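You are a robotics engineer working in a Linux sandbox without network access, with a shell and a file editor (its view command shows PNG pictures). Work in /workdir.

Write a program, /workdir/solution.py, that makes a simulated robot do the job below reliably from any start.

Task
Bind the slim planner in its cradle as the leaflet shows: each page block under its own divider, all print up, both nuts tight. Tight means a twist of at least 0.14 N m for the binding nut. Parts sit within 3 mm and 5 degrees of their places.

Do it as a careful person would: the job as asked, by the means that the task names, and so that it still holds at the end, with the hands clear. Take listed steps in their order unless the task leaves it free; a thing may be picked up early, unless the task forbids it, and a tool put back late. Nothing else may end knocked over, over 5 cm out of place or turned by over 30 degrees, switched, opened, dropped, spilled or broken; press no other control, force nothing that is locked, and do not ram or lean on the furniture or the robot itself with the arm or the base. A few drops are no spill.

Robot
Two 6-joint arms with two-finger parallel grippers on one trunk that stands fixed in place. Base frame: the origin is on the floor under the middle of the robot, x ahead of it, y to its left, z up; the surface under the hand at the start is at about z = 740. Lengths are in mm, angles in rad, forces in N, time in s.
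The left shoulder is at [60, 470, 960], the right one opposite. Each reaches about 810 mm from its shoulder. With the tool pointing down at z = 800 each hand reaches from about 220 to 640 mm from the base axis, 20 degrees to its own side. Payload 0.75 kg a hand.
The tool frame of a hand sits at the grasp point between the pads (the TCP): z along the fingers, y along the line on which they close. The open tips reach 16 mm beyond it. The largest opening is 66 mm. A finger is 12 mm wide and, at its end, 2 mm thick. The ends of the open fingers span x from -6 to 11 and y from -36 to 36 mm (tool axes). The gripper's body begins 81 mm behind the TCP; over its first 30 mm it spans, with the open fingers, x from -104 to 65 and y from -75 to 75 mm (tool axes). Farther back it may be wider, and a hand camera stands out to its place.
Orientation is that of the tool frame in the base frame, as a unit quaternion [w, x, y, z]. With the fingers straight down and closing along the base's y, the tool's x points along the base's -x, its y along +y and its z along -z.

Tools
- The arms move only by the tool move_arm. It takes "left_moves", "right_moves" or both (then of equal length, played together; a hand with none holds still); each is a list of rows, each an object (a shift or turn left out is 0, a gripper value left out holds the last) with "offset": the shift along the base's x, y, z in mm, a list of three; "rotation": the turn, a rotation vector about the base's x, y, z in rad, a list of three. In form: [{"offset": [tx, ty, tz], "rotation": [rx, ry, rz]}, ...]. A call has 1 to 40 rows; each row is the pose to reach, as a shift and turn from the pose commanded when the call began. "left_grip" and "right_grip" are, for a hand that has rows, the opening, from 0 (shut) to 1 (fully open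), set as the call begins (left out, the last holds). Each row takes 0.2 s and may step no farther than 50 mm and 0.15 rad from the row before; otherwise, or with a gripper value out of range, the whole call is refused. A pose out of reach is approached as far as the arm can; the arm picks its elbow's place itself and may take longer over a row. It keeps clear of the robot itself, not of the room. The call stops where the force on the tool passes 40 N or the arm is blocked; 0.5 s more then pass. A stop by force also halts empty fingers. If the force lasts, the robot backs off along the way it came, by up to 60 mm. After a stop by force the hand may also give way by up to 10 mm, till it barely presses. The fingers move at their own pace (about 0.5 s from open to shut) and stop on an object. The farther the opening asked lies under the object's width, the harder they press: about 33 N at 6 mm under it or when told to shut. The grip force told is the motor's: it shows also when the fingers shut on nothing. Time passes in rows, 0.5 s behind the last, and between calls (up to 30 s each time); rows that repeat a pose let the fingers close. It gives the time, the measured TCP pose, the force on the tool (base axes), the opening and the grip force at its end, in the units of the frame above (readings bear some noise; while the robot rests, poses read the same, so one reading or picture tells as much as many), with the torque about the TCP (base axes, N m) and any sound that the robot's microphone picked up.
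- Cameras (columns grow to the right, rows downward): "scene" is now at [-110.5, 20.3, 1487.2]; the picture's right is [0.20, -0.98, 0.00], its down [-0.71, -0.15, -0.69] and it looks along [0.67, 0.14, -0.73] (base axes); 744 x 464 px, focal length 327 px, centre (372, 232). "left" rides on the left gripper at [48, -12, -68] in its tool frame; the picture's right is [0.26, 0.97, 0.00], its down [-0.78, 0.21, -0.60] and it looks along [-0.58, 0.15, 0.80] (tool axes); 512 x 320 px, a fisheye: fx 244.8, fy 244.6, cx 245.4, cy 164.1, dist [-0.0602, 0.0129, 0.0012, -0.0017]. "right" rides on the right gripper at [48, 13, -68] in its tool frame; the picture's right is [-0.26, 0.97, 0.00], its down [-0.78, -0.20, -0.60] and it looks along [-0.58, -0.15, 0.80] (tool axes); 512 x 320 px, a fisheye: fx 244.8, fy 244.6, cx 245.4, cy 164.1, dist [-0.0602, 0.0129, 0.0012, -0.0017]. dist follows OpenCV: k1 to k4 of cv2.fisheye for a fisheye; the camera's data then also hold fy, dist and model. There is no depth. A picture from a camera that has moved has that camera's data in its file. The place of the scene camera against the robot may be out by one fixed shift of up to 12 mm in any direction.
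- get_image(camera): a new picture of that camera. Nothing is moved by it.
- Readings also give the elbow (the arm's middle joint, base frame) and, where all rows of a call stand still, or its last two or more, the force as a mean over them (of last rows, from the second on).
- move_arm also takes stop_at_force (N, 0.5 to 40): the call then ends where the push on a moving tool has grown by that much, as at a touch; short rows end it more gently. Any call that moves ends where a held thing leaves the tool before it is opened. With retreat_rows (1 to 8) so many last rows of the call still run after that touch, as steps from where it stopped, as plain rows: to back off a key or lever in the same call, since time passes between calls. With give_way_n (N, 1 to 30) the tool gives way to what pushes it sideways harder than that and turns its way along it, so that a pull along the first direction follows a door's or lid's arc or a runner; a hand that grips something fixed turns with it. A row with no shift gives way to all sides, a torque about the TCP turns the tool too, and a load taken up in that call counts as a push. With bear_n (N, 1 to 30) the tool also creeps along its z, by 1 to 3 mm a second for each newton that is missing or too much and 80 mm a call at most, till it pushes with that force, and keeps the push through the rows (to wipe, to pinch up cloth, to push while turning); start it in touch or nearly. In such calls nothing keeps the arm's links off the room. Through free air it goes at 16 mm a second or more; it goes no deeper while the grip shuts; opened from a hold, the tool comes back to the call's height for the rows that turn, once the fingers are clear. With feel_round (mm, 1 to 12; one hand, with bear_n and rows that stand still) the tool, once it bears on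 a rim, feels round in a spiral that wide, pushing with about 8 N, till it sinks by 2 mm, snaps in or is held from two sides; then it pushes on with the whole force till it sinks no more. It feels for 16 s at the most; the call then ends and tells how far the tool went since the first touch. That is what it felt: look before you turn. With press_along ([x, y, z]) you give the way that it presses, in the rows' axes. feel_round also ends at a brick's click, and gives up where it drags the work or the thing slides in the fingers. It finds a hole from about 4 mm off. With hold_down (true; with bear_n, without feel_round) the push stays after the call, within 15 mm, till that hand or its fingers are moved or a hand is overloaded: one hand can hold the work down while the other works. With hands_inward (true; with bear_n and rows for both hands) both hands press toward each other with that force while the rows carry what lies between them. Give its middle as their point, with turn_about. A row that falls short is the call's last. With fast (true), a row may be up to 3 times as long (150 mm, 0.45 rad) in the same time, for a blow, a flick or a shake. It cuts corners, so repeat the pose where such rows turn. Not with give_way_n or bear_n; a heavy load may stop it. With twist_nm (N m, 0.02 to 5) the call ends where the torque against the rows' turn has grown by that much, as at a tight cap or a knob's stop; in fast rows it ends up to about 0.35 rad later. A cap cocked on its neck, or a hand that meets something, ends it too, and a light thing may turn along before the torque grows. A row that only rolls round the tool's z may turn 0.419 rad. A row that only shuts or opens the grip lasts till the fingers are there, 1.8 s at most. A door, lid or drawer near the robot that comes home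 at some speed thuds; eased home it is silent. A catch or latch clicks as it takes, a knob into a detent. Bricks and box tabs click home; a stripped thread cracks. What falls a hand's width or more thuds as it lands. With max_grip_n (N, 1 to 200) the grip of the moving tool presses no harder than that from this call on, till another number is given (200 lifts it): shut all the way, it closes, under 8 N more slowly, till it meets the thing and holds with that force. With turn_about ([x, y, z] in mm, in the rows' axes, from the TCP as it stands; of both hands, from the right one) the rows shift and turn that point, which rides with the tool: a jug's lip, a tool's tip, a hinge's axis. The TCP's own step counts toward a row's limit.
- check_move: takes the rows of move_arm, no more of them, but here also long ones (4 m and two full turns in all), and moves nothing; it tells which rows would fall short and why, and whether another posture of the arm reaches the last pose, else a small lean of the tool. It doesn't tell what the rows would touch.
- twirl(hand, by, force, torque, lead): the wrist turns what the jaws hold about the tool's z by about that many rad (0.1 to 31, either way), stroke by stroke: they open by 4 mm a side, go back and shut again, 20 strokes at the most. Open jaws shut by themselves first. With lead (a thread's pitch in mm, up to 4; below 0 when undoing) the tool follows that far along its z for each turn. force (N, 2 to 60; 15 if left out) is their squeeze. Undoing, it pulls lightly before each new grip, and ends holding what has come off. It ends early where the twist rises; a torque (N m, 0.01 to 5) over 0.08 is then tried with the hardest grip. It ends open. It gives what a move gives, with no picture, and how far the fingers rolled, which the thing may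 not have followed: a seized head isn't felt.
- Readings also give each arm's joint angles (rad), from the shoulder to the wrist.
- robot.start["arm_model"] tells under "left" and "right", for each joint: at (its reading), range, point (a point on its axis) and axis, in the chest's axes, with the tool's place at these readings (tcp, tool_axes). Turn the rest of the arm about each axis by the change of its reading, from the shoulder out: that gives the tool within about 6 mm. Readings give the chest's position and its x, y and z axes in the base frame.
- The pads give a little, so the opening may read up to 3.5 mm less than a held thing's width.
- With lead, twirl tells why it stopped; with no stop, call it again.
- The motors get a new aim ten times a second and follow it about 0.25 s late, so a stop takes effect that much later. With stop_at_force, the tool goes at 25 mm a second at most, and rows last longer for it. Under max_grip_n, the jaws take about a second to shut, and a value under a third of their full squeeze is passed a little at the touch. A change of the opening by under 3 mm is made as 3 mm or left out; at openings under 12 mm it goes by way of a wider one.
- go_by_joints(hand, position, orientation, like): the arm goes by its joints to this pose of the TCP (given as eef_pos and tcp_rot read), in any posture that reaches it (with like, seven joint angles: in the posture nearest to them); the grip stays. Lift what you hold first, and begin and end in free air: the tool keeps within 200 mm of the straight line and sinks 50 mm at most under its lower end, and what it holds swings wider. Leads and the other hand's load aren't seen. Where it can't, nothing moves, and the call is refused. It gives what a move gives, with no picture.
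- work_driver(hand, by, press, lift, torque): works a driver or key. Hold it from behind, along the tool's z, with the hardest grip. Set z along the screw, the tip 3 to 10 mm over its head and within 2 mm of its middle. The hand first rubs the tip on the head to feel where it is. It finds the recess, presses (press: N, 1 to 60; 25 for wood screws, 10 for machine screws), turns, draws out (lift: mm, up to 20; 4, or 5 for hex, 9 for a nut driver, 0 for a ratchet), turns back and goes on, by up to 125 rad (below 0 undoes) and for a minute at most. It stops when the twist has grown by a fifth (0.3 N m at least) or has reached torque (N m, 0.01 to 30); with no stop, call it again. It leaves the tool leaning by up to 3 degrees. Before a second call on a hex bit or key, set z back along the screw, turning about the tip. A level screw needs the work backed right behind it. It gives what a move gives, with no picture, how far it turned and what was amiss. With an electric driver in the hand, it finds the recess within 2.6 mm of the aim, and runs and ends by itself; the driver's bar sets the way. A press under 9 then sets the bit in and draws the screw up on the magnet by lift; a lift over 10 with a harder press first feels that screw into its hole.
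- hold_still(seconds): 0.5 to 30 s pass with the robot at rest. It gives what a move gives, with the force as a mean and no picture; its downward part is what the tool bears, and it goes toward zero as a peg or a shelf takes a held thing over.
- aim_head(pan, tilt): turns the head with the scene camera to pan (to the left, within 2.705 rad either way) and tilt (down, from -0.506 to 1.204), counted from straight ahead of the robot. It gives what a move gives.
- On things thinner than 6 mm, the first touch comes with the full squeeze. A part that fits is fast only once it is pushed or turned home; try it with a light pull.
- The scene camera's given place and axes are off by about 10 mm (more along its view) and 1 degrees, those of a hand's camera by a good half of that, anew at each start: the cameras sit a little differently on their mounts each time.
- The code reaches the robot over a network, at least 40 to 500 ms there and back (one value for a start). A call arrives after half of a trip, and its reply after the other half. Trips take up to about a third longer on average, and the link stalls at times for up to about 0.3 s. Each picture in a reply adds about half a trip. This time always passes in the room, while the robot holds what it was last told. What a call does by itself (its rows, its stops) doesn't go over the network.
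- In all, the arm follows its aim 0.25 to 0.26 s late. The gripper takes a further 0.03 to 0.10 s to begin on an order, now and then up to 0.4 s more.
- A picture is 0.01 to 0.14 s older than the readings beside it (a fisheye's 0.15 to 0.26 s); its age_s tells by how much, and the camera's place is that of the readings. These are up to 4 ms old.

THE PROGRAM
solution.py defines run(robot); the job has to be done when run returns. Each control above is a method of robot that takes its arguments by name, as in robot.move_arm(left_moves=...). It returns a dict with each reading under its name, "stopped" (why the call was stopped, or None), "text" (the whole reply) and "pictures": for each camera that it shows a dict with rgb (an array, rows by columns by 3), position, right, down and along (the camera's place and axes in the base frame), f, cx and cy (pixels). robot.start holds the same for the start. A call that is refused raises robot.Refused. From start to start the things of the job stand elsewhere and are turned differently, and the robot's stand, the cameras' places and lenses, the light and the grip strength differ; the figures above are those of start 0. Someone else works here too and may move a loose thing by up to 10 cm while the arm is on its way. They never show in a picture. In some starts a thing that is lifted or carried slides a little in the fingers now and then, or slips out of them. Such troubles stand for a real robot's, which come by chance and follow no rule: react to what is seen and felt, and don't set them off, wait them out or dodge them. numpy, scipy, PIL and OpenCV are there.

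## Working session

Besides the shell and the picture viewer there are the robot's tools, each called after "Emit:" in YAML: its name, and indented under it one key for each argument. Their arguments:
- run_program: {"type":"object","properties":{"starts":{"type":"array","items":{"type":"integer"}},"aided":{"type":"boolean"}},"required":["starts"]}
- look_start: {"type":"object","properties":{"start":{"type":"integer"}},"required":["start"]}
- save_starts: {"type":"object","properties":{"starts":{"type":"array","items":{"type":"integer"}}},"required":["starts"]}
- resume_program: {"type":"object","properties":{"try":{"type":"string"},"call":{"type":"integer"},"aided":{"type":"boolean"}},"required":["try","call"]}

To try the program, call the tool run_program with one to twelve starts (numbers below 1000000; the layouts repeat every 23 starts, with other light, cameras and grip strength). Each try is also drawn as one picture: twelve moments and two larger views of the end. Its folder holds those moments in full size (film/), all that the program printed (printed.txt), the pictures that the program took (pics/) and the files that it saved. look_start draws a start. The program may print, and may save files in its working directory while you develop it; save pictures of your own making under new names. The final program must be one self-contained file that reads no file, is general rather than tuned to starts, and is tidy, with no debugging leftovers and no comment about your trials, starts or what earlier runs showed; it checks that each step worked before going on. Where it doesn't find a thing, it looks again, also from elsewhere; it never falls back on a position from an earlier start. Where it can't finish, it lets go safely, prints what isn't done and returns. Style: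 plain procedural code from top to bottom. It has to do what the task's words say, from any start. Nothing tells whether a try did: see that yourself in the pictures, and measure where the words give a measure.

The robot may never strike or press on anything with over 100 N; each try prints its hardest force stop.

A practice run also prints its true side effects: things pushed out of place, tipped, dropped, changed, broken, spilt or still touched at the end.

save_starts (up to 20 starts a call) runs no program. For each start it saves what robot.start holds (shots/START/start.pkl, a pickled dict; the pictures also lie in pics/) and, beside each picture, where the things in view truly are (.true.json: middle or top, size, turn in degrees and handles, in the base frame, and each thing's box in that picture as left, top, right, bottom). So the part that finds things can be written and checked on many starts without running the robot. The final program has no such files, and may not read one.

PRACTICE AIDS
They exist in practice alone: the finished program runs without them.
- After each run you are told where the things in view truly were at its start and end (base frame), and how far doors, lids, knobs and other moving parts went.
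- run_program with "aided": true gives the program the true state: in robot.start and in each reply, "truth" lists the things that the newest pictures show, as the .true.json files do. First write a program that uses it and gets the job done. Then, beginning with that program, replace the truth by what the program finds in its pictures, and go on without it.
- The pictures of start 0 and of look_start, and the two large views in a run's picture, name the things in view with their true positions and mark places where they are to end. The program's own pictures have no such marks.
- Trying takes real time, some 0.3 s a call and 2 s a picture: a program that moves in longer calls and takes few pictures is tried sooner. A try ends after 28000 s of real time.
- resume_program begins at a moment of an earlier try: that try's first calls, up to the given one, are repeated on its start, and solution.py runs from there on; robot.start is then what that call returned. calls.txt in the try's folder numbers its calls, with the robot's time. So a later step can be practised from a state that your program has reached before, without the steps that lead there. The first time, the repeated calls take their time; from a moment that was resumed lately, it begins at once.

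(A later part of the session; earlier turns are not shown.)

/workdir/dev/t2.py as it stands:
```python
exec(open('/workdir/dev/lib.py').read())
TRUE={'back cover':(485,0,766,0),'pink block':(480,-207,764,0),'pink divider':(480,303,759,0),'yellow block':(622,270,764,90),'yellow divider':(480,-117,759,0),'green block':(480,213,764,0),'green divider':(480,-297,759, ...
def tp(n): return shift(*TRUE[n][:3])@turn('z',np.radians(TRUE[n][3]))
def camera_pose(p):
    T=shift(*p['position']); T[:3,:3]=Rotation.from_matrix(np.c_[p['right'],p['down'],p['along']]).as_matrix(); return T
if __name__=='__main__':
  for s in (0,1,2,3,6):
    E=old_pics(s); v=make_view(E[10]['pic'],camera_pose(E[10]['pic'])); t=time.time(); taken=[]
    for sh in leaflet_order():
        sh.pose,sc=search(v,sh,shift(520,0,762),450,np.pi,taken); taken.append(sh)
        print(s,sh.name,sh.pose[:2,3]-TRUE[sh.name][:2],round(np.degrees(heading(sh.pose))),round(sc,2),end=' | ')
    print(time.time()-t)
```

```bash
cd /workdir; cat src/c_sight.py
```

```text
# ---------------------------------------------------------------- pictures

HUES = dict(pink=(353, 22, 0.28), yellow=(50, 14, 0.52), green=(106, 28, 0.3), teal=(173, 20, 0.38), blue=(212, 16, 0.27))
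PAINTS = dict(pink=(230, 100, 120), yellow=(250, 210, 40), green=(80, 190, 60), teal=(20, 130, 115), blue=(90, 150, 220))
FINGER_HULL = np.array([[-1.2, 0, 15.6], [8.6, 0, 15.6], [8.6, 2, 15.6], [-1.2, 2, 15.6], [-9, 2, -6], [-18, 3, -40],
                        [-20, 3, -75], [13, 0, -40], [15, -1, -75], [14, 13, -10], [24, 26, -40], [26, 40, -75]])


def project(view, points):
    """The pixels of points given in the camera's axes."""
    lens = view.lens
    if 'dist' not in lens:
        return points[..., :2] / np.maximum(points[..., 2:], 1) * lens['f'] + [lens['cx'], lens['cy']]
    radius = np.hypot(points[..., 0], points[..., 1]) + 1e-9
    angle = np.arctan2(radius, points[..., 2])
    bent = angle * np.polyval([*lens['dist'][::-1], 1], np.minimum(angle, 1.5) ** 2)
    return points[..., :2] * (bent / radius)[..., None] * [lens['f'], lens['fy']] + [lens['cx'], lens['cy']]


def sample(image, pixels):
    return map_coordinates(image, [pixels[..., 1], pixels[..., 0]], order=1, cval=0.0)


def make_view(picture, camera):
    """A picture with its camera's pose, its maps of the parts' colours, and the map of where it shows the room."""
    rgb = np.asarray(picture['rgb'], np.float32)
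    hue, saturation, _ = cv2.split(cv2.cvtColor(cv2.GaussianBlur(rgb, (0, 0), 0.7) / 255, cv2.COLOR_RGB2HSV))
    brightest, dullest = rgb.max(axis=2), rgb.min(axis=2)
    maps = {'white': np.clip((dullest - 110) / 50, 0, 1) * (saturation < 0.27)}
    for colour, (middle, spread, least) in HUES.items():
        strength = (brightest - dullest) * (np.abs((hue - middle + 180) % 360 - 180) < spread) * (saturation > least)
        maps[colour] = np.minimum(strength / np.maximum(cv2.dilate(cv2.blur(strength, (3, 3)), np.ones((11, 11))), 30), 1)
    clear = np.zeros(rgb.shape[:2], np.float32)
    clear[3:-3, 3:-3] = 1
    return SimpleNamespace(lens=picture, rgb=rgb, camera=camera, clear=clear, maps=maps)


def look(arm):
    """A view from a hand's camera, with the fingers and the lens's rim masked."""
    view = make_view(arm.robot.get_image(camera=arm.name)['pictures'][arm.name], tool_pose(arm) @ arm.mount)
    view.arm, view.joints, view.opening = arm, arm.joints.copy(), arm.opening
    mask_fingers(view)
    return view


def mask_fingers(view):
    rows, columns = np.indices(view.clear.shape)
    view.clear[np.hypot(columns - view.lens['cx'], rows - view.lens['cy']) > 242] = 0
    for side in (-1, 1):
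        corners = apply(inverse(view.arm.mount), (FINGER_HULL + [0, view.opening / 2, 0]) * [1, side, 1])
        outline = cv2.convexHull(np.round(project(view, corners)).astype(np.int32))
        cv2.fillPoly(view.clear, [outline], 0)
        cv2.polylines(view.clear, [outline], True, 0, 7)


# ---------------------------------------------------------------- fitting outlines to edges

def find_edges(view, image, pose, points, along, outward, window, least):
    """Where the image falls most steeply across an outline, given in the camera's axes by pose.

    Gives the pixels, the directions across the outline, and which of the points were found."""
    pixels = project(view, apply(pose, points))
    tangent = project(view, apply(pose, points + 0.1 * along)) - pixels
    across = tangent[:, ::-1] * [1, -1] / (np.linalg.norm(tangent, axis=1, keepdims=True) + 1e-9)
    across *= np.sign(np.sum(across * (project(view, apply(pose, points + 0.1 * outward)) - pixels), axis=1))[:, None]
    steps = np.arange(-window - 3, window + 3.01, 0.25)
    profiles = sample(image, pixels[:, None] + across[:, None] * steps[:, None])
    fall = -4 * gaussian_filter1d(profiles, 3, axis=1, order=1, mode='nearest')
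    each, peak = np.arange(len(points)), fall[:, 12:-12].argmax(axis=1) + 12
    before, top, after = fall[each, peak - 1], fall[each, peak], fall[each, peak + 1]
    found = (top > least) & (top >= before) & (top >= after)
    finer = np.clip((after - before) / (2 * (2 * top - before - after) + 1e-9), -1, 1)
    return pixels + across * (steps[peak] + finer / 4)[:, None], across, found


def misses(view, pose, points, edges, across):
    return np.sum((edges - project(view, apply(pose, points))) * across, axis=1)


def solve(residuals, start, sigma, soft, rounds=6):
    """Robust least squares, with the unknowns held to about sigma round zero.

    Gives the unknowns, the residuals, and the information that the residuals hold on the unknowns."""
    unknowns, sigma = np.array(start, float), np.array(sigma, float)
    for _ in range(rounds):
        now = residuals(unknowns)
        slope = np.array([residuals(unknowns + 1e-5 * unit) - now for unit in np.eye(len(sigma))]).T / 1e-5
        weighted = slope / (1 + (now / soft) ** 2)[:, None]
        information = weighted.T @ slope
        unknowns -= np.linalg.solve(information + np.diag(sigma ** -2), weighted.T @ now + unknowns / sigma ** 2)
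    return unknowns, residuals(unknowns), information


def finger_outline(opening):
    """Points on the fingers' outline as the hand's camera sees it, with their directions along it and outward."""
    rows = [([x, 0, 15.6], [1, 0, 0], [0, 0, 1]) for x in np.linspace(1.3, 6.1, 4)]
    rows += [([-1.2 - 0.36 * t, 0.1 * t, 15.6 - t], [-0.36, 0.1, -1], [-1, -0.3, 0]) for t in np.arange(2, 26, 2)]
    rows += [([8.6 + 0.2 * t, 1.96 + 0.43 * t, 15.6 - t], [0.2, 0.43, -1], [0.5, 1, 0.5]) for t in np.arange(2, 20, 1.5)]
    one = np.array(rows, float)
    one[:, 0, 1] += opening / 2
    return np.concatenate([one, one * [1, -1, 1]]).transpose(1, 0, 2)


def fit_mount(arm, views):
    """Finds how the camera sits on the hand from views of the fingers at several openings; tells whether it did."""
    outlines = [finger_outline(view.opening) for view in views]
    images = [-view.rgb.mean(axis=2) for view in views]
    best = None
    for start in itertools.product((0, -6, 6), (0, -6, 6), (0, -8, 8)):
        change = np.r_[start, 0, 0, 0]
        for window in (16, 10, 5, 2.5):
            edges = [find_edges(view, image, inverse(arm.mount @ twist(change)), *outline, window, 12)
                     for view, image, outline in zip(views, images, outlines)]

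            def residuals(six):
                pose = inverse(arm.mount @ twist(six))
                return np.concatenate([misses(view, pose, outline[0], pixels, across)[found] / 0.5
                                       for view, outline, (pixels, across, found) in zip(views, outlines, edges)])

            change, left, information = solve(residuals, change, [8] * 3 + [0.01] * 3, window / 3)
        share = np.sum(np.abs(left) < 1.2) / sum(len(outline[0]) for outline in outlines)
        if best is None or share > best[0]:
            best = share, change, information
        if share > 0.8:
            break
    if best[0] < 0.6:
        return False
    arm.finger_fit = arm.mount = arm.mount @ twist(best[1])
    arm.finger_weight = weigher(best[2], [0.1] * 3 + [0.0005] * 3, [8] * 3 + [0.01] * 3)
    return True


def weigher(information, floor, ceiling):
    """The matrix that turns errors into standard deviations, which are kept between floor and ceiling."""
    spread = np.linalg.inv(information + np.diag(np.power(ceiling, -2.0))) + np.diag(np.square(floor))
    return np.linalg.inv(np.linalg.cholesky(spread))


# ---------------------------------------------------------------- the sheets
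# A sheet's pose lies in the middle of its printed face, with x along it and y toward its holes.

POST_SPAN, HOLE_RADIUS, POST_HEIGHT = 100.0, 3.25, 48.0
PAGE = (-71.0, 61.0, -24.2, 10.8)
TAB_LENGTH, TAB_WIDTH = 34.0, 8.0


def oblong(left, right, low, high):
    """Points on an oblong's sides, each with its outward direction."""
    rows = [([x, y, 0], [0, out, 0]) for y, out in ((low, -1), (high, 1)) for x in np.arange(left + 4, right - 3.9, 3.5)]
    return rows + [([x, y, 0], [out, 0, 0]) for x, out in ((left, -1), (right, 1)) for y in np.arange(low + 3, high - 2.9, 2.5)]


def make_sheet(name, colour, size, tab=None):
    length, width, thickness = size
    holes = np.array([[x, 21.0 if 'cover' in name else 17.5, 0.0] for x in (-POST_SPAN / 2, POST_SPAN / 2)])
    spokes = [turn('z', angle)[:3, 0] for angle in np.arange(14) * np.pi / 7]
    features = {'rim': oblong(-length / 2, length / 2, -width / 2, width / 2)}
    if tab is not None:
        features['rim'] = [(at, out) for at, out in features['rim'] if out[1] >= 0 or abs(at[0] - tab) > TAB_LENGTH / 2 + 3]
    if 'block' in name:
        features = {'rim': [(at, out) for at, out in features['rim'] if out[1] >= 0], 'page': oblong(*PAGE)}
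    if name != 'back cover':
        features['hole'] = [(hole + HOLE_RADIUS * spoke, -spoke) for hole in holes for spoke in spokes]
    points, outward = np.array(sum(features.values(), []), float).transpose(1, 0, 2)
    kind = np.array([kind for kind, rows in features.items() for _ in rows])
    return SimpleNamespace(name=name, colour=colour, length=length, width=width, thickness=thickness, tab=tab, holes=holes,
                           points=points, outward=outward, kind=kind, pose=None)


def leaflet_order():
    """The sheets from the bottom of the planner to its top."""
    sheets = [make_sheet('back cover', 'teal', (156, 60, 3))]
    for colour, tab in (('pink', -54), ('yellow', -18), ('green', 18), ('blue', 54)):
        sheets += [make_sheet(colour + ' block', colour, (148, 51, 7)), make_sheet(colour + ' divider', colour, (148, 51, 2), tab)]
    return sheets + [make_sheet('front cover', 'teal', (156, 60, 3))]


def pattern(sheet, x, y):
    """How much the sheet's colour, and white, speak for it at these places of its face."""
    beyond = np.maximum(np.abs(x) - sheet.length / 2, np.abs(y) - sheet.width / 2)
    if sheet.tab is not None:
        beyond = np.minimum(beyond, np.maximum(np.abs(x - sheet.tab) - TAB_LENGTH / 2, np.abs(y + sheet.width / 2) - TAB_WIDTH))
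    colour = np.clip(-beyond, -1, 1) * (beyond < 9)
    colour[np.hypot(np.abs(x) - POST_SPAN / 2, y - sheet.holes[0, 1]) < HOLE_RADIUS] = -4
    if 'block' not in sheet.name:
        return {sheet.colour: colour, 'white': np.minimum(colour, 0)}
    page = (x > PAGE[0]) & (x < PAGE[1]) & (y > PAGE[2]) & (y < PAGE[3])
    return {sheet.colour: np.where(page, -0.7, np.where(colour > 0, 2 * colour, colour)), 'white': np.where(page, 0.7, -0.3 * np.abs(colour))}


def search(view, sheet, guess, reach, swing, allowed=None):
    """The level pose within reach (mm) and swing (rad) of guess that suits the sheet's colours best, and how well (0 to 1).

    With allowed, only those places count for which it gives true."""
    cell, half = (2.0, 46) if reach < 150 else (3.0, 31)
    count = int(reach / cell) + half
    x, y = np.meshgrid(*[np.arange(-count, count + 1) * cell] * 2, indexing='ij')
    places = np.stack([x, y, 0 * x], axis=-1) + guess[:3, 3]
    pixels = project(view, apply(inverse(view.camera), places))
    clear = sample(view.clear, pixels) * (allowed(places) if allowed else True)
    middle = np.s_[count - half:count + half + 1, count - half:count + half + 1]
    maps, best = {}, (-np.inf,)
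    for angle in heading(guess) + np.linspace(-swing, swing, 2 * int(swing / 0.06) + 1):
        cos, sin = np.cos(angle), np.sin(angle)
        weights = pattern(sheet, cos * x[middle] + sin * y[middle], cos * y[middle] - sin * x[middle])
        maps = maps or {name: sample(view.maps[name], pixels) * clear for name in weights}
        score = sum(cv2.matchTemplate(maps[name], weight.astype(np.float32), cv2.TM_CCORR) for name, weight in weights.items())
        i, j = np.unravel_index(score.argmax(), score.shape)
        if score[i, j] > best[0]:
            best = score[i, j], i, j, angle, sum(np.maximum(weight, 0) for weight in weights.values())
    score, i, j, angle, wanted = best
    seen = max(np.sum(wanted * clear[i:i + 2 * half + 1, j:j + 2 * half + 1]), 0.45 * wanted.sum())
    return shift(*places[i + half, j + half]) @ turn('z', angle), score / seen


def contrast(view, sheet, stacked):
    """An image in which the sheet is bright against its holes and what lies round it."""
    if stacked and sheet.colour != 'teal':
        return 60 * view.maps[sheet.colour]
    if sheet.name == 'front cover':
        return view.rgb[..., 1] - np.minimum(view.rgb[..., 0], view.rgb[..., 2])
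    paint = np.subtract(PAINTS[sheet.colour], np.mean(PAINTS[sheet.colour]))
    return view.rgb @ np.float32(paint / np.linalg.norm(paint))


def fit_sheet(view, sheet, guess, sigma, windows=(9, 5, 3, 2), stacked=False):
    """Fits the sheet's outline and holes, with its pose held to about sigma (in its own axes) round guess.

    Gives the pose, the share of the outline in view that agrees, the same for the holes, and the information on the pose."""
    start, change, on_page = inverse(view.camera) @ guess, np.zeros(7), sheet.kind == 'page'
    along = np.cross(sheet.outward, [0, 0, 1])
    layers = [(~on_page, contrast(view, sheet, stacked))] + [(on_page, view.rgb.min(axis=2))] * int(on_page.any())
    pixels, across, found = np.zeros((len(along), 2)), np.zeros((len(along), 2)), np.zeros(len(along), bool)
    for window in windows:
        pose = start @ twist(change)
        for own, image in layers:
            pixels[own], across[own], found[own] = find_edges(view, image, pose, sheet.points[own], along[own],
                                                              sheet.outward[own], window, 4)
        expected = project(view, apply(pose, sheet.points))
        flank = -misses(view, pose, sheet.points - [0, 0, sheet.thickness], expected, across)
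        shown = (sample(view.clear, expected) > 0.99) & ((flank < 0.7) | (sheet.kind != 'rim'))
        used = shown & found

        def residuals(seven):
            return (misses(view, start @ twist(seven), sheet.points[used], pixels[used], across[used]) - seven[6]) / 0.5

        change, left, information = solve(residuals, change, [*sigma, 0.3], window / 2.5)
    good = np.zeros(len(used), bool)
    good[used] = np.abs(left) < 1.8
    information = information[:6, :6] - np.outer(information[6, :6], information[6, :6]) / (information[6, 6] + 0.3 ** -2)
    return SimpleNamespace(pose=guess @ twist(change), share=good.sum() / max(shown.sum(), 0.4 * len(shown)),
                           holes=np.sum(good & (sheet.kind == 'hole')) / 28, information=information)


def covers(thing, places, margin=0.0):
    """Which of the places lie over or under a flat, oblong thing."""
    return (np.abs(apply(inverse(thing.pose), places)[..., :2]) < np.add([thing.length / 2, thing.width / 2], margin)).all(axis=-1)


def sight(view, sheet, guess, reach, swing, sigma, allowed=None):
    """Searches for a sheet and fits it, either way round. Gives the fit, or None if the view does not show it well."""
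    pose, score = search(view, sheet, guess, reach, swing, allowed)
    if score < 0.35:
        return None
    fits = [fit_sheet(view, sheet, pose @ turn('z', angle), sigma) for angle in (0, np.pi)]
    fit = fits[1] if fits[1].holes > fits[0].holes + 0.3 else fits[0]
    return fit if fit.share > 0.7 else None


# ---------------------------------------------------------------- calibration

def calibrate(arms, sheets, sightings):
    """Fits the joints' zero errors, the cameras' mounts and the sheets' level poses to all sightings (view, sheet, fit)."""
    measured = [(inverse(fit.pose) @ view.camera, weigher(fit.information / 3, [0.2] * 3 + [0.002] * 3, [30] * 3 + [0.3] * 3))
                for view, _, fit in sightings]
    views = list({id(view): view for view, _, _ in sightings}.values())
    starts = [sheet.pose for sheet in sheets]

    def residuals(unknowns):
        errors = []
        for arm, own in zip(arms, unknowns[:12 * len(arms)].reshape(-1, 12)):
            arm.zero, arm.mount = own[:6], arm.finger_fit @ twist(own[6:])
            errors.append(arm.finger_weight @ own[6:])
        for sheet, start, own in zip(sheets, starts, unknowns[12 * len(arms):].reshape(-1, 4)):
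            sheet.pose = shift(*own[:3]) @ start @ turn('z', own[3])
        for view in views:
            view.camera = forward(view.arm, view.joints + view.arm.zero)[0] @ view.arm.mount
        for (view, sheet, _), (camera, weight) in zip(sightings, measured):
            error = camera @ inverse(view.camera) @ sheet.pose
            rotation = (error[[2, 0, 1], [1, 2, 0]] - error[[1, 2, 0], [2, 0, 1]]) / 2
            errors.append(weight @ np.r_[error[:3, 3], rotation])
        return np.concatenate(errors)

    sigma = ([0.06] * 6 + [8] * 3 + [0.02] * 3) * len(arms) + [40, 40, 10, 0.2] * len(sheets)
    unknowns = np.zeros(len(sigma))
    for soft in (100, 10, 2.5):
        unknowns, left, _ = solve(residuals, unknowns, sigma, soft, rounds=3)
    return left
```

```bash
cd /workdir; cat src/d_setup.py; cat dev/hooks.py dev/b.sh dev/t11.py dev/lib.py
```

```text
# ---------------------------------------------------------------- getting to know the place

TABLE_Z, MAT_Z, SHEET_Z = 740.0, 749.0, 762.0
TRAVEL_Z = 875.0
LOOSE = [10, 10, 10, 0.1, 0.1, 0.1]


def resting_pose(arm):
    return shift(390, 420 * arm.side, 950) @ turn('z', 0.4 * arm.side) @ leaning(0.2)


def overview(robot, pan=0.0, tilt_down=0.85):
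    """A view from the head."""
    robot.aim_head(pan=pan, tilt=tilt_down)
    picture = robot.get_image(camera='scene')['pictures']['scene']
    camera = shift(*picture['position'])
    camera[:3, :3] = Rotation.from_matrix(np.c_[picture['right'], picture['down'], picture['along']]).as_matrix()
    return make_view(picture, camera)


def find_board(view):
    """The binding board, as the largest dark patch that the table surrounds."""
    x, y = np.meshgrid(np.arange(240, 900, 2.0), np.arange(-560, 560, 2.0), indexing='ij')
    places = np.stack([x, y, 0 * x + MAT_Z], axis=-1)
    light = sample(view.rgb[..., 0] + view.rgb[..., 1], project(view, apply(inverse(view.camera), places)))
    dark = cv2.morphologyEx(np.uint8(light < 0.55 * np.percentile(light, 70)), cv2.MORPH_OPEN, np.ones((3, 3)))
    count, labels = cv2.connectedComponents(dark, connectivity=4)
    sizes = np.bincount(labels.ravel(), minlength=count)
    sizes[np.r_[0, labels[0], labels[-1], labels[:, 0], labels[:, -1]]] = 0
    if sizes.max() < 12000:
        return None
    middle, size, angle = cv2.minAreaRect(np.float32(places[labels == sizes.argmax()][:, :2]))
    angle = np.radians(angle if size[0] > size[1] else angle + 90)
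    return SimpleNamespace(pose=shift(*middle, MAT_Z) @ turn('z', angle), length=max(size), width=min(size))


def find_layout(robot, sheets):
    """Gives the board and sets the sheets' rough poses, from the head's camera."""
    for pan, tilt_down in ((0, 0.85), (0.15, 0.75), (-0.15, 0.95), (0, 0.7)):
        view = overview(robot, pan, tilt_down)
        board, found = find_board(view), []
        for sheet in sheets if board else []:
            sheet.pose, score = search(view, sheet, at_height(board.pose, SHEET_Z), 420, np.pi, lambda places: covers(
                board, places, 25) & ~np.any([covers(other, places) for other in found], axis=0))
            if score > 0.45:
                found.append(sheet)
        if len(found) == len(sheets):
            return board
    raise Trouble('the board with all its sheets is not to be seen')


def study_fingers(arm):
    """Looks at the fingers against the bare table, to learn how the camera sits."""
    for x, y in ((290, 330), (300, 450), (280, 240)):
        travel(arm, shift(x, y * arm.side, 840) @ turn('z', np.pi) @ leaning(0.43))
        views = []
        for opening in (28, 46, FULL_OPENING):
            set_grip(arm, opening)
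            views.append(look(arm))
        if fit_mount(arm, views):
            return
    raise Trouble(f'the {arm.name} camera does not show its fingers')


def reachable(arm, tool, spare=0.12):
    """The pose, drawn toward the shoulder as far as it takes to be within reach, or None."""
    inward = (arm.shoulder - tool[:3, 3]) * [1, 1, 0]
    poses = (shift(*inward * distance / np.linalg.norm(inward)) @ tool for distance in range(0, 240, 3))
    return next((pose for pose in poses if in_reach(arm, pose, spare)), None)


def bearing(arm, pose):
    """The direction from the shoulder to a pose."""
    return np.arctan2(*(pose[:3, 3] - arm.shoulder)[1::-1])


def viewpoint(arm, pose, pitch, roll, yaw):
    """A tool pose whose camera stands over a place, or as near to that as the arm reaches."""
    tool = turn('z', bearing(arm, pose) + arm.side * yaw) @ leaning(pitch, arm.side * roll)
    return reachable(arm, at_height(shift(*pose[:3, 3] - (tool @ arm.mount)[:3, 3] * 0.7) @ tool, TRAVEL_Z - 10))


def survey(arm, sheets):
    """Views of the sheets on this arm's side, with the wrist held in varied ways."""
    near = sorted(sheets, key=lambda sheet: np.linalg.norm(sheet.pose[:3, 3] - arm.shoulder))[:7]
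    near.sort(key=lambda sheet: -arm.side * sheet.pose[1, 3])
    holds = itertools.cycle([(0.55, 0.1, 0.6), (0.15, -0.15, 0.5), (0.4, 0.2, 1.0), (0.55, -0.2, 0.5), (0.25, 0.1, 1.2)])
    views = []
    for sheet, hold in zip(near + near[::-1], holds):
        tool = viewpoint(arm, sheet.pose, *hold)
        if tool is not None:
            travel(arm, tool)
            views.append(look(arm))
    return views


def learn_from(views, arms, sheets):
    """Finds the sheets in the survey's views and calibrates on them; tells whether that worked."""
    for reach, sigma in ((60, LOOSE), (24, LOOSE), (10, np.multiply(LOOSE, 0.3))):
        sightings = [(view, sheet, sight(view, sheet, sheet.pose, reach, 0.15, sigma)) for view in views for sheet in sheets
                     if np.linalg.norm((sheet.pose[:3, 3] - view.camera[:3, 3])[:2]) < 160]
        sightings = [sighting for sighting in sightings if sighting[2]]
        for sheet in sheets:
            if any(seen is sheet and np.cos(heading(fit.pose) - heading(sheet.pose)) < 0 for _, seen, fit in sightings):
                sheet.pose = sheet.pose @ turn('z', np.pi)
        sightings = [(view, sheet, fit) for view, sheet, fit in sightings if np.cos(heading(fit.pose) - heading(sheet.pose)) > 0]
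        errors = calibrate(arms, sheets, sightings)
        if DEBUG: DEBUG(sightings, errors)
    return min(sum(view.arm is arm for view, _, _ in sightings) for arm in arms) >= 8 and np.median(np.abs(errors)) < 1.5
DEBUG = None


def get_ready(robot):
    """Finds the board and the sheets, and calibrates both arms on them."""
    arms, sheets = [make_arm(robot, name) for name in ('left', 'right')], leaflet_order()
    for arm in arms:
        jump(arm, shift(330, 400 * arm.side, 950) @ turn('z', np.pi) @ leaning(0))
    board, views = find_layout(robot, sheets), []
    for arm in arms:
        study_fingers(arm)
        travel(arm, at_height(tool_pose(arm), 920))
        views += survey(arm, sheets)
        travel(arm, resting_pose(arm))
    rough = np.mean([sheet.pose[:3, 3] for sheet in sheets], axis=0)
    if not learn_from(views, arms, sheets):
        raise Trouble('the arms could not be calibrated')
    head_fix = shift(*(np.mean([sheet.pose[:3, 3] for sheet in sheets], axis=0) - rough))
    board.pose = head_fix @ board.pose
    rests = [sheet.pose @ shift(z=-sheet.thickness) for sheet in sheets[1:]]
    return SimpleNamespace(robot=robot, arms=arms, back=sheets[0], loose=sheets[1:], bound=[], nuts=[], board=board,
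                           rests=rests, head_fix=head_fix)


# ===== development hooks (not part of the final program)
import pickle, time, traceback, os, copy
from PIL import Image
np.set_printoptions(precision=2, suppress=True, linewidth=200)
LOG=[]; TAG=['']; CALLS=[0]
def dump(): pickle.dump(LOG,open('log.pkl','wb'))
def truths(reply): return reply.get('truth') or []
_look=look
def look(arm):
    v=_look(arm)
    LOG.append(dict(kind='view',tag=TAG[0],call=CALLS[0],arm=arm.name,pic=v.lens,joints=v.joints,opening=v.opening,zero=arm.zero.copy(),mount=arm.mount.copy()))
    return v
class Spy:
    def __init__(s,robot): s.r=robot; s.start=robot.start; s.Refused=robot.Refused; s.truth=None
    def __getattr__(s,n):
        f=getattr(s.r,n)
        def g(*a,**k):
            CALLS[0]+=1; r=f(*a,**k)
            if r.get('truth'): s.truth=r['truth']
            if n=='get_image' and k.get('camera')=='scene': LOG.append(dict(kind='scene',tag=TAG[0],call=CALLS[0],pic=r['pictures']['scene']))
            t=r.get('text','')
            for line in t.split('\n'):
                if any(w in line.lower() for w in('sound','heard','thud','click','crack')): print('   SOUND',CALLS[0],line[:200])
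            return r
        return g
def save_state(w,name):
    keep=[(a,a.robot) for a in w.arms]; r=w.robot; w.robot=None
    for a in w.arms: a.robot=None; a.reply={k:v for k,v in a.reply.items() if k not in('pictures',)}
    pickle.dump((w,CALLS[0]),open(f'state_{name}.pkl','wb')); print('STATE',name,'after call',CALLS[0])
    w.robot=r
    for a,x in keep: a.robot=x
def load_state(robot,path):
    w,CALLS[0]=pickle.load(open(path,'rb')); w.robot=robot
    for a in w.arms: a.robot=robot
    return w
def six(p):
    g=gap(p,np.eye(4)); return np.r_[g[:3],np.degrees(g[3:])]
def true_of(robot,kind,near):
    c=[t for t in (robot.truth or []) if kind in t['name']]
    return min(c,key=lambda t:np.linalg.norm(np.array(t['centre'][:2])-near[:2])) if c else None
def run(robot):
    robot=Spy(robot)
    try: main(robot)
    except Exception: traceback.print_exc(file=__import__('sys').stdout)
    dump()
def traced(name,fmt=None):
    f=globals()[name]
    def g(*a,**k):
        old=TAG[0]; TAG[0]=name
        try: r=f(*a,**k)
        finally: TAG[0]=old
        if fmt:
            try: print(f'  [{CALLS[0]}] {name}',fmt(r,*a,**k))
            except Exception as e: print('fmt',name,repr(e))
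        return r
    globals()[name]=g
traced('approach',lambda r,w,s:f'{s.name} {r[0].name} at {six(s.pose)} tip {apply(r[1],FINGER_TIP)} rest {None if r[2] is None else six(r[2])[[0,1,5]]}')
traced('see_held',lambda r,a,s,h:'LOST open %.1f'%a.opening if r is None else f'{six(inverse(h)@r)} open {a.opening}')
traced('start_on_posts',lambda r,a,s,h,t:f'{r[1]} {six(inverse(t)@tool_pose(a)@r[0]@shift(0,s.holes[0,1],-s.thickness))}')
traced('see_planner',lambda r,w,a:f'{six(inverse(w.back.pose)@a.planner)}')
traced('relocate',lambda r,w,s:f'{six(s.pose)}')
traced('lies_on_stack'); traced('lay_down',lambda r,*a:'')
_settle=settle
def settle(arm,goal,tol,held=np.eye(4),tries=10,**k):
    c=CALLS[0]; r=_settle(arm,goal,tol,held,tries,**k)
    if not r: print(f'  [{CALLS[0]}] settle failed',tol,six(inverse(goal)@tool_pose(arm)@held))
    return r
cd /workdir; cat src/*.py dev/hooks.py ${1:-dev/exp.py} > solution.py; python3 -m py_compile solution.py
exec(open('/workdir/dev/t2.py').read().split("if __name__")[0])
def six(p):
    g=gap(p,np.eye(4)); return np.r_[g[:3],np.degrees(g[3:])]
def replay(run,verbose=True):
    global overview,DEBUG
    LOG=pickle.load(open(f'/workdir/runs/{run}/log.pkl','rb')); sc=[e for e in LOG if e['kind']=='scene'][0]['pic']
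    overview=lambda *a:make_view(sc,camera_pose(sc))
    sheets=leaflet_order(); board=find_layout(None,sheets); arms={n:new_arm(n) for n in('left','right')}; views=[]
    if verbose: print(run,[(s.pose[:2,3]-TRUE[s.name][:2]).round().tolist()+[round(np.degrees(heading(s.pose)))] for s in sheets])
    def mk(e):
        a=arms[e['arm']]; a.joints,a.opening=e['joints'],e['opening']; v=make_view(e['pic'],tool_pose(a)@a.mount); v.arm,v.joints,v.opening,v.call=a,a.joints,a.opening,e['call']; mask_fingers(v); return v
    for n,a in arms.items():
        E=[e for e in LOG if e['kind']=='view' and e['arm']==n and not e['zero'].any()]
        ok=fit_mount(a,[mk(e) for e in E[:3]]); views+=[mk(e) for e in E[3:]]
    def dbg(S,err):
        global LAST; LAST=S
        if verbose: print('  ',[sum(v.arm is a for v,_,_ in S) for a in arms.values()],'median %.2f out %.3f'%(np.median(np.abs(err)),np.mean(np.abs(err)>3)),[sum(x is s for _,x,_ in S) for s in sheets])
    DEBUG=dbg; t=time.time(); ok=learn_from(views,list(arms.values()),sheets)
    print(run,ok,round(time.time()-t),'s',*[a.zero*1000 for a in arms.values()]); print('   dz',np.array([s.pose[2,3]-TRUE[s.name][2] for s in sheets]),'dh',np.array([np.degrees(heading(s.pose))-TRUE[s.name][3] for s in sheets]).round(1))
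    return arms,sheets,views,board
if __name__=='__main__':
    for r in sys.argv[1:]: replay(r)
import glob,sys,pickle,time
sys.path.insert(0,'/workdir/dev')
exec(''.join(open(f).read() for f in sorted(glob.glob('/workdir/src/*.py'))))
from PIL import Image
from plot import grid, scatter
np.set_printoptions(precision=2,suppress=True,linewidth=200)
START=pickle.load(open('/workdir/shots/0/start.pkl','rb'))
def new_arm(name): return make_arm(SimpleNamespace(start=START),name)
def old_view(arm,e):
    take_reading(arm,e['prev']); v=make_view(e['pic'],tool_pose(arm)@arm.mount); v.arm,v.joints,v.opening=arm,arm.joints.copy(),arm.opening; mask_fingers(v); return v
def old_pics(s): return [e for e in pickle.load(open(f'/workdir/runs/009_start{s}/log.pkl','rb')) if e['kind']=='pic']
def draw(view,items,k=1,mask=True,crop=None):
    im=view.rgb.copy()
    if mask: im[...,2]+=60*(1-view.clear)
    im=np.clip(im,0,255).astype(np.uint8)
    if k!=1: im=cv2.resize(im,None,fx=k,fy=k,interpolation=cv2.INTER_CUBIC)
    for P,c in items:
        for u in project(view,apply(inverse(view.camera),P)).reshape(-1,2):
            u=np.round((u+.5)*k-.5).astype(int)
            if 0<=u[0]<im.shape[1] and 0<=u[1]<im.shape[0]: im[u[1],u[0]]=c
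    return im
def ortho(view,pose,L=90,W=45,k=5,pts=None):
    x,y=np.meshgrid(np.arange(-L,L,1/k),np.arange(W,-W,-1/k))
    px=project(view,apply(inverse(view.camera)@pose,np.stack([x,y,0*x],-1))).astype(np.float32)
    o=np.clip(cv2.remap(view.rgb,px[...,0],px[...,1],cv2.INTER_CUBIC),0,255).astype(np.uint8)
    if pts is not None:
        for p in pts: cv2.circle(o,(int(round((p[0]+L)*k)),int(round((W-p[1])*k))),1,(255,0,0),-1)
    return o
def load_views(run):
    out=[]
    for e in pickle.load(open(f'/workdir/runs/{run}/log.pkl','rb')):
        if e['kind']=='view':
            arm=new_arm(e['arm']); arm.zero,arm.mount,arm.joints,arm.opening=e['zero'],e['mount'],e['joints'],e['opening']
            v=make_view(e['pic'],tool_pose(arm)@arm.mount); v.arm,v.joints,v.opening,v.tag,v.call=arm,e['joints'],e['opening'],e['tag'],e['call']; mask_fingers(v); out.append(v)
    return out
def lab(im,t):
    im=np.ascontiguousarray(im); cv2.putText(im,t,(4,14),0,.5,(255,255,0)); return im
```

```bash
cd /workdir; cat src/e_sheets.py; cat dev/exp.py; cat dev/show.py
```

```text
# ---------------------------------------------------------------- keeping clear

FINGER_TIP = np.array([0.0, 0.0, 16.0])
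FINGER_POINTS = np.array([[x, y, z] for z, xs, ys in ((16, (-3, 4, 10), (0, 3)), (6, (-6, 3, 11), (0, 7)), (-8, (-10, 2, 14), (1, 13)),
                                                      (-24, (-15, 2, 18), (2, 20))) for x in xs for y in ys])
BODY_POINTS = np.array([[x, y, -81] for x in np.linspace(-104, 65, 12) for y in np.linspace(-75, 75, 11)])


def box(pose, length, width):
    """Something in the way that reaches up to its pose."""
    return SimpleNamespace(pose=pose, length=length, width=width)


def stack_top(work):
    return work.back.pose @ shift(z=sum(sheet.thickness for sheet in work.bound))


def obstacles(work, but=None):
    things = [box(work.back.pose @ shift(z=3), 174, 80), box(stack_top(work), 156, 68)]
    things += [box(work.back.pose @ shift(*post + [0, 0, POST_HEIGHT]), 16, 16) for post in work.back.holes]
    things += [box(rest @ shift(x), 8, 40) for rest in work.rests for x in (-35, 35)]
    things += [box(nut.pose, 22, 22) for nut in work.nuts if nut is not but]
    return things + [box(sheet.pose, sheet.length, sheet.width + 8 * bool(sheet.tab)) for sheet in work.loose if sheet is not but]


def is_clear(tool, opening, things):
    """Whether the fingers and the gripper's body keep off these things and off the board."""
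    fingers = FINGER_POINTS + [0, opening / 2, 0]
    body = apply(tool, BODY_POINTS)
    points = np.r_[apply(tool, np.r_[fingers, fingers * [1, -1, 1]]), body - [0, 0, 4]]
    return body[:, 2].min() > MAT_Z + 10 and not any(
        np.any(covers(thing, points, 1.0) & (apply(inverse(thing.pose), points)[:, 2] < 0)) for thing in things)


def rise(arm, height=TRAVEL_Z):
    if tool_pose(arm)[2, 3] < height - 8:
        travel(arm, reachable(arm, at_height(tool_pose(arm), height), 0.03))


def hover(work, arm, tool):
    """Goes to a pose from above, once the other arm is out of the way."""
    for other in work.arms:
        if other is not arm:
            park(other)
    if np.linalg.norm(gap(tool, tool_pose(arm))[:2]) > 25 or np.linalg.norm(gap(tool, tool_pose(arm))[3:]) > 0.3:
        rise(arm)
        travel(arm, reachable(arm, at_height(tool, max(TRAVEL_Z, tool[2, 3])), 0.03))
    travel(arm, reachable(arm, tool, 0.03))


def park(arm):
    if np.linalg.norm(gap(resting_pose(arm), tool_pose(arm))[:3]) > 40:
        rise(arm)
        travel(arm, resting_pose(arm))


# ---------------------------------------------------------------- handling the sheets

LYING = [6, 6, 2, 0.003, 0.003, 0.1]
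IN_HAND = [4, 1.5, 3, 0.03, 0.08, 0.02]
SHEET_GRIP_N = 14


def seat(work, sheet, planner):
    """Where the sheet belongs on top of the stack, with the back cover at the pose planner."""
    return planner @ shift(*work.back.holes[0] - sheet.holes[0] + [0, 0, sheet.thickness]) @ inverse(work.back.pose) @ stack_top(work)


def edge_grips(sheet, room):
    """Ways to take a sheet by its long edges, the best first, as the tool's pose in the sheet's axes.

    The fingertips can go down by room mm from its face."""
    options = itertools.product((1, -1), (6, 13, -4, -14, -24, -34, -44, -52, -60, 24, 36), (0.52, 0.58, 0.35, 0.15),
                                (0, 0.04, -0.04, 0.08, -0.08, 0.12, -0.12))
    grips = []
    for way, x, pitch, roll in sorted(options, key=lambda o: abs(o[1] - 4) + 40 * abs(o[2] - 0.52) + 300 * abs(o[3])):
        depth = min(max(sheet.thickness + 0.5, 5.5) + 25 * abs(roll), max(room - 2 - 33 * abs(roll), sheet.thickness * (roll == 0)))
        on_tab = sheet.tab is not None and -14 - TAB_LENGTH / 2 < x - way * sheet.tab < 10 + TAB_LENGTH / 2
        if not on_tab and (roll == 0 or depth - 30 * abs(roll) > 3.5):
            grips.append(turn('z', np.pi * (way < 0)) @ shift(x, 0, -depth) @ leaning(pitch, roll) @ shift(*-FINGER_TIP))
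    return grips


def ways_to_take(work, sheet, pose):
    """The arms and grips with which the sheet can be taken at this pose."""
    things = obstacles(work, sheet)
    arms = sorted(work.arms, key=lambda arm: np.linalg.norm(pose[:3, 3] - arm.shoulder))
    for grip in edge_grips(sheet, pose[2, 3] - floor_at(work, pose[:3, 3])):
        for arm in arms:
            if in_reach(arm, pose @ grip, 0.04) and is_clear(pose @ grip, FULL_OPENING, things):
                yield arm, grip


def floor_at(work, place):
    return work.board.pose[2, 3] - (0 if covers(work.board, place) else MAT_Z - TABLE_Z)


def suits_posts(work, arm, sheet, grip):
    """Whether a sheet in this grip can be put over the posts."""
    tool = seat(work, sheet, work.back.pose) @ grip
    return (abs(grip[2, 1]) < 0.03 and abs(apply(grip, FINGER_TIP)[0]) < 26 and grip[0, 0] > 0.82
            and in_reach(arm, tool, 0.08) and in_reach(arm, at_height(tool, TRAVEL_Z), 0.08))


def free_rests(work, sheet):
    """The poses in which the sheet could lie on rests that nothing else takes up, and be bound from there."""
    others = [thing for thing in work.loose + work.nuts if thing is not sheet]
    poses = [rest @ turn('z', angle) @ shift(z=sheet.thickness) for rest in work.rests for angle in (0, np.pi)
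             if not any(covers(box(rest, 200, 100), thing.pose[:3, 3]) for thing in others)]
    return [pose for pose in poses if np.linalg.norm(pose[:3, 3] - sheet.pose[:3, 3]) > 1
            and any(suits_posts(work, arm, sheet, grip) for arm, grip in itertools.islice(ways_to_take(work, sheet, pose), 12))]


def best_rest(work, arm, sheet, grip, rests):
    """The one of these rests to which this grip carries the sheet with the least motion, or None."""
    things, start = obstacles(work, sheet), joints_for(arm, sheet.pose @ grip)
    rests = [rest for rest in rests if in_reach(arm, rest @ grip) and is_clear(rest @ grip, FULL_OPENING, things)]
    return min(rests, key=lambda rest: np.abs(joints_for(arm, rest @ grip) - (arm.joints if start is None else start)).sum(), default=None)


def plan_move(work, sheet):
    """The arm and grip to take a sheet with, and the rest to bring it to first if it cannot go straight to the posts."""
    ways = list(ways_to_take(work, sheet, sheet.pose))
    for arm, grip in ways:
        if suits_posts(work, arm, sheet, grip):
            return arm, grip, None
    rests = free_rests(work, sheet)
    for arm, grip in ways:
        rest = best_rest(work, arm, sheet, grip, rests)
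        if rest is not None:
            return arm, grip, rest
    raise Trouble(f'no grip reaches the {sheet.name}')


def see_lying(view, sheet, guess, reach, swing, allowed=None):
    """The pose of a sheet that lies level or, failing that, aslant; None if it is not seen."""
    level_fit, free_fit = (sight(view, sheet, guess, reach, swing, sigma, allowed) for sigma in (LYING, LOOSE))
    if free_fit and (not level_fit or tilt(free_fit.pose) > 0.03 or abs(free_fit.pose[2, 3] - level_fit.pose[2, 3]) > 2):
        return free_fit.pose
    return level_fit and level(level_fit.pose)


def off_planner(work, sheet):
    """Tells the places where a sheet is not mistaken for the leaflet or the back cover."""
    return lambda places: covers(work.board, places, 60) & ~(covers(work.back, places, 3) & (sheet.colour == 'teal'))


def relocate(work, sheet):
    """Looks for a sheet from the head, and then closely."""
    for arm in work.arms:
        park(arm)
    for pan, tilt_down in ((0, 0.85), (0.2, 0.95), (-0.2, 0.95)):
        view = overview(work.robot, pan, tilt_down)
        view.camera = work.head_fix @ view.camera
        pose, score = search(view, sheet, at_height(work.board.pose, SHEET_Z), 450, np.pi, off_planner(work, sheet))
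        arm = min(work.arms, key=lambda arm: np.linalg.norm(pose[:3, 3] - arm.shoulder))
        for yaw in (0.6, -0.6) if score > 0.3 else ():
            hover(work, arm, viewpoint(arm, pose, 0.5, 0, yaw))
            found = see_lying(look(arm), sheet, pose, 50, np.pi, off_planner(work, sheet))
            if found is not None:
                sheet.pose = found
                return
        park(arm)
    raise Trouble(f'the {sheet.name} is not to be found')


def approach(work, sheet):
    """Brings an open hand just over the sheet, wherever that lies now. Gives the plan for moving it."""
    for _ in range(6):
        arm, grip, rest = plan_move(work, sheet)
        hover(work, arm, shift(z=45) @ sheet.pose @ grip)
        for height in (14, None):
            found = see_lying(look(arm), sheet, sheet.pose, 24, 0.3)
            moved = found is None or np.linalg.norm(gap(found, sheet.pose) * [1, 1, 1, 80, 80, 80]) > 10
            if found is None:
                relocate(work, sheet)
            else:
                sheet.pose = found
            if moved:
                break
            if height is None:
                return arm, grip, rest
            above = reachable(arm, shift(z=height) @ sheet.pose @ grip, 0)
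            travel(arm, above)
            settle(arm, above, (1.2, 4, 0.02, 0.02))
    raise Trouble(f'the {sheet.name} does not stay in place')


def see_held(arm, sheet, held):
    """The pose of the held sheet in the tool's axes, or None if the hand has lost it."""
    view = look(arm)
    guess = tool_pose(arm) @ held
    if abs(arm.opening - sheet.width) > 5:
        return None
    fit = fit_sheet(view, sheet, guess, IN_HAND, (7, 4, 3, 2))
    if fit.share < 0.8:
        slips = [shift(x, 0, z) @ turn('y', pitch) for x in (0, -7, 7) for z in (0, -4) for pitch in (0, -0.15, 0.15, -0.35, 0.35)]
        fit = max((fit_sheet(view, sheet, guess @ slip, IN_HAND) for slip in slips), key=lambda fit: fit.share + 0.3 * fit.holes)
    return inverse(tool_pose(arm)) @ fit.pose if fit.share > 0.55 else None


def take(arm, sheet, grip):
    """Grips the sheet under the hand and lifts it. Gives its pose in the tool's axes."""
    travel(arm, sheet.pose @ grip)
    settle(arm, sheet.pose @ grip, (1.3, 1.0, 0.015, 0.02))
    set_grip(arm, 0, SHEET_GRIP_N, wait=6)
    if abs(arm.opening - sheet.width) > 3:
        raise Trouble(f'the fingers did not get the {sheet.name} by its edges')
    held = inverse(tool_pose(arm)) @ sheet.pose
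    rise(arm, tool_pose(arm)[2, 3] + 30)
    return checked_hold(arm, sheet, held)


def checked_hold(arm, sheet, held):
    held = see_held(arm, sheet, held)
    if held is None:
        raise Trouble(f'the {sheet.name} slipped out')
    return held


def lay_down(work, arm, sheet, grip, held, rest):
    """Lays the held sheet on a pair of rests and lets go."""
    hover(work, arm, shift(z=35) @ rest @ grip)
    held = checked_hold(arm, sheet, held)
    tool = reachable(arm, shift(*(rest[:3, 3] - (rest @ grip @ held)[:3, 3]) * [1, 1, 0]) @ rest @ grip, 0)
    for height, tolerance in ((12, (2, 4, 0.03, 0.03)), (1.5, (2.5, 1.5, 0.03, 0.03))):
        travel(arm, shift(z=height) @ tool)
        settle(arm, shift(z=height) @ tool, tolerance, tries=5)
    set_grip(arm, FULL_OPENING)
    sheet.pose = at_height(level(tool_pose(arm) @ held), rest[2, 3])
    rise(arm, tool_pose(arm)[2, 3] + 45)


def see_planner(work, arm):
    """Keeps where this arm finds the back cover from the poses in which it puts sheets on."""
    found = []
    for x, y, z in ((0, 3, 0), (6, -3, 10)):
        hover(work, arm, work.back.pose @ shift(x, y, POST_HEIGHT + 8 + z) @ leaning(0.52) @ shift(*-FINGER_TIP))
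        fit = sight(look(arm), work.back, work.back.pose, 12, 0.1, [4, 4, 1, 0.002, 0.002, 0.05])
        if fit:
            found.append(gap(level(fit.pose), work.back.pose))
    if not found:
        raise Trouble('the back cover is not seen in its cradle')
    change = np.mean(found, axis=0)
    arm.planner = shift(*change[:3]) @ work.back.pose @ turn('z', change[5])


def start_on_posts(arm, sheet, held, tips):
    """Lines the holes up over the posts' tips and dips the sheet by the shoulder alone. Gives its hold, and whether it went on."""
    holes = shift(0, sheet.holes[0, 1], -sheet.thickness)
    arc = jacobian(arm, arm.joints + arm.zero, tips[:3, 3])[:3, 1]
    above = shift(*arc / arc[2] * 7) @ tips
    for _ in range(4):
        travel(arm, above @ inverse(held @ holes))
        settle(arm, above, (0.5, 2.5, 0.015, 0.008), held @ holes, 25, on_arc=True)
        before, held = held, checked_hold(arm, sheet, held)
        if np.abs(apply(held, sheet.holes) - apply(before, sheet.holes)).max() < 0.9:
            break
    for _ in range(3):
        height = (tool_pose(arm) @ held @ holes)[2, 3] - tips[2, 3]
        if height > -5:
            move_joints(arm, np.array([0, (height + 7) / -arc[2], 0, 0, 0, 0]))
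    held = checked_hold(arm, sheet, held)
    ends = apply(inverse(tips) @ tool_pose(arm) @ held, sheet.holes - [0, 0, sheet.thickness])
    return held, ends[:, 2].max() < -3 and np.abs(ends[:, 1]).max() < 4 and abs(ends[:, 0].mean()) < 4


def thread(work, arm, sheet, held):
    """Puts the held sheet over both posts, lowers it to the stack and lets go. Gives its hold if it is still in the hand."""
    place, holes = seat(work, sheet, arm.planner), shift(0, sheet.holes[0, 1], -sheet.thickness)
    tips = at_height(place @ holes, arm.planner[2, 3] + POST_HEIGHT)
    for x, y in ((0, 0), (0, 0), (1, 0), (-1, 0), (0, 1), (0, -1)):
        hover(work, arm, shift(z=25) @ tips @ inverse(held @ holes))
        held = checked_hold(arm, sheet, held)
        if not suits_posts(work, arm, sheet, inverse(held)):
            return held
        held, started = start_on_posts(arm, sheet, held, tips @ shift(x, y))
        if started:
            break
    else:
        rise(arm)
        return held
    release = max(0, -apply(inverse(held), FINGER_TIP)[2] - sheet.thickness) + 2
    for _ in range(6):
        height = (tool_pose(arm) @ held)[2, 3] - place[2, 3]
        if height < release + 1.5:
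            break
        travel(arm, shift(z=max(release, height - 14)) @ place @ inverse(held), step=4)
    set_grip(arm, FULL_OPENING)
    sheet.pose = place
    rise(arm, tool_pose(arm)[2, 3] + 40)
    return None


def lies_on_stack(work, arm, sheet):
    place = seat(work, sheet, arm.planner)
    fit = fit_sheet(look(arm), sheet, place, [2, 2, 4, 0.05, 0.03, 0.02], (5, 3, 2), stacked=True)
    off = gap(fit.pose, place)
    print('   on stack', sheet.name, off[:3], np.degrees(off[3:]), fit.share)
    return fit.share > 0.5 and np.hypot(*off[:2]) < 3 and abs(off[2]) < 4 and np.linalg.norm(off[3:]) < 0.08


def bind_sheet(work, sheet):
    for _ in range(8):
        arm, grip, rest = approach(work, sheet)
        try:
            held = take(arm, sheet, grip)
            if rest is None:
                held = thread(work, arm, sheet, held)
                if held is None and lies_on_stack(work, arm, sheet):
                    work.loose.remove(sheet)
                    work.bound.append(sheet)
                    return
                rest = None if held is None else best_rest(work, arm, sheet, grip, free_rests(work, sheet))
            if rest is not None:
                lay_down(work, arm, sheet, grip, held, rest)
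        except Trouble as trouble:
            print(f'Trying again: {trouble}.')
            set_grip(arm, FULL_OPENING)
            rise(arm)
    raise Trouble(f'the {sheet.name} could not be put on the posts')
NUTS={}
def main(robot):
    w=get_ready(robot); save_state(w,'ready'); L,R=w.arms
    TAG[0]='scene'; overview(robot)
    nuts=[t for t in robot.truth if 'nut' in t['name']]
    for n in nuts:
        print(n)
        p=shift(*n['centre'])
        for pitch,yaw,z,back in((.3,.7,850,.7),(.3,-.7,850,.7),(0,2.6,830,.6),(0,1.5,810,.6),(0.1,3.14,795,0.3)):
            t=turn('z',bearing(R,p)+R.side*yaw)@leaning(pitch)
            t=reachable(R,at_height(shift(*p[:3,3]-(t@R.mount)[:3,3]*back)@t,z))
            if t is None: continue
            hover(w,R,t); TAG[0]='nut %d %d %d %d'%(*n['centre'],n['tilt']); look(R)
exec(open('/workdir/dev/lib.py').read())
# usage: show.py run first last cols scale [tag filter]
run,a,b,cols,k=sys.argv[1],int(sys.argv[2]),int(sys.argv[3]),int(sys.argv[4]),float(sys.argv[5])
L=[e for e in pickle.load(open(f'/workdir/runs/{run}/log.pkl','rb')) if e['kind']=='view' and a<=e['call']<=b and (len(sys.argv)<7 or any(t in e['tag'] for t in sys.argv[6:]))]
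print(len(L))
grid([lab(cv2.resize(e['pic']['rgb'][::-1,::-1],None,fx=k,fy=k,interpolation=cv2.INTER_AREA if k<1 else cv2.INTER_CUBIC),f"{e['call']} {e['tag']}") for e in L[:30]],cols)
```

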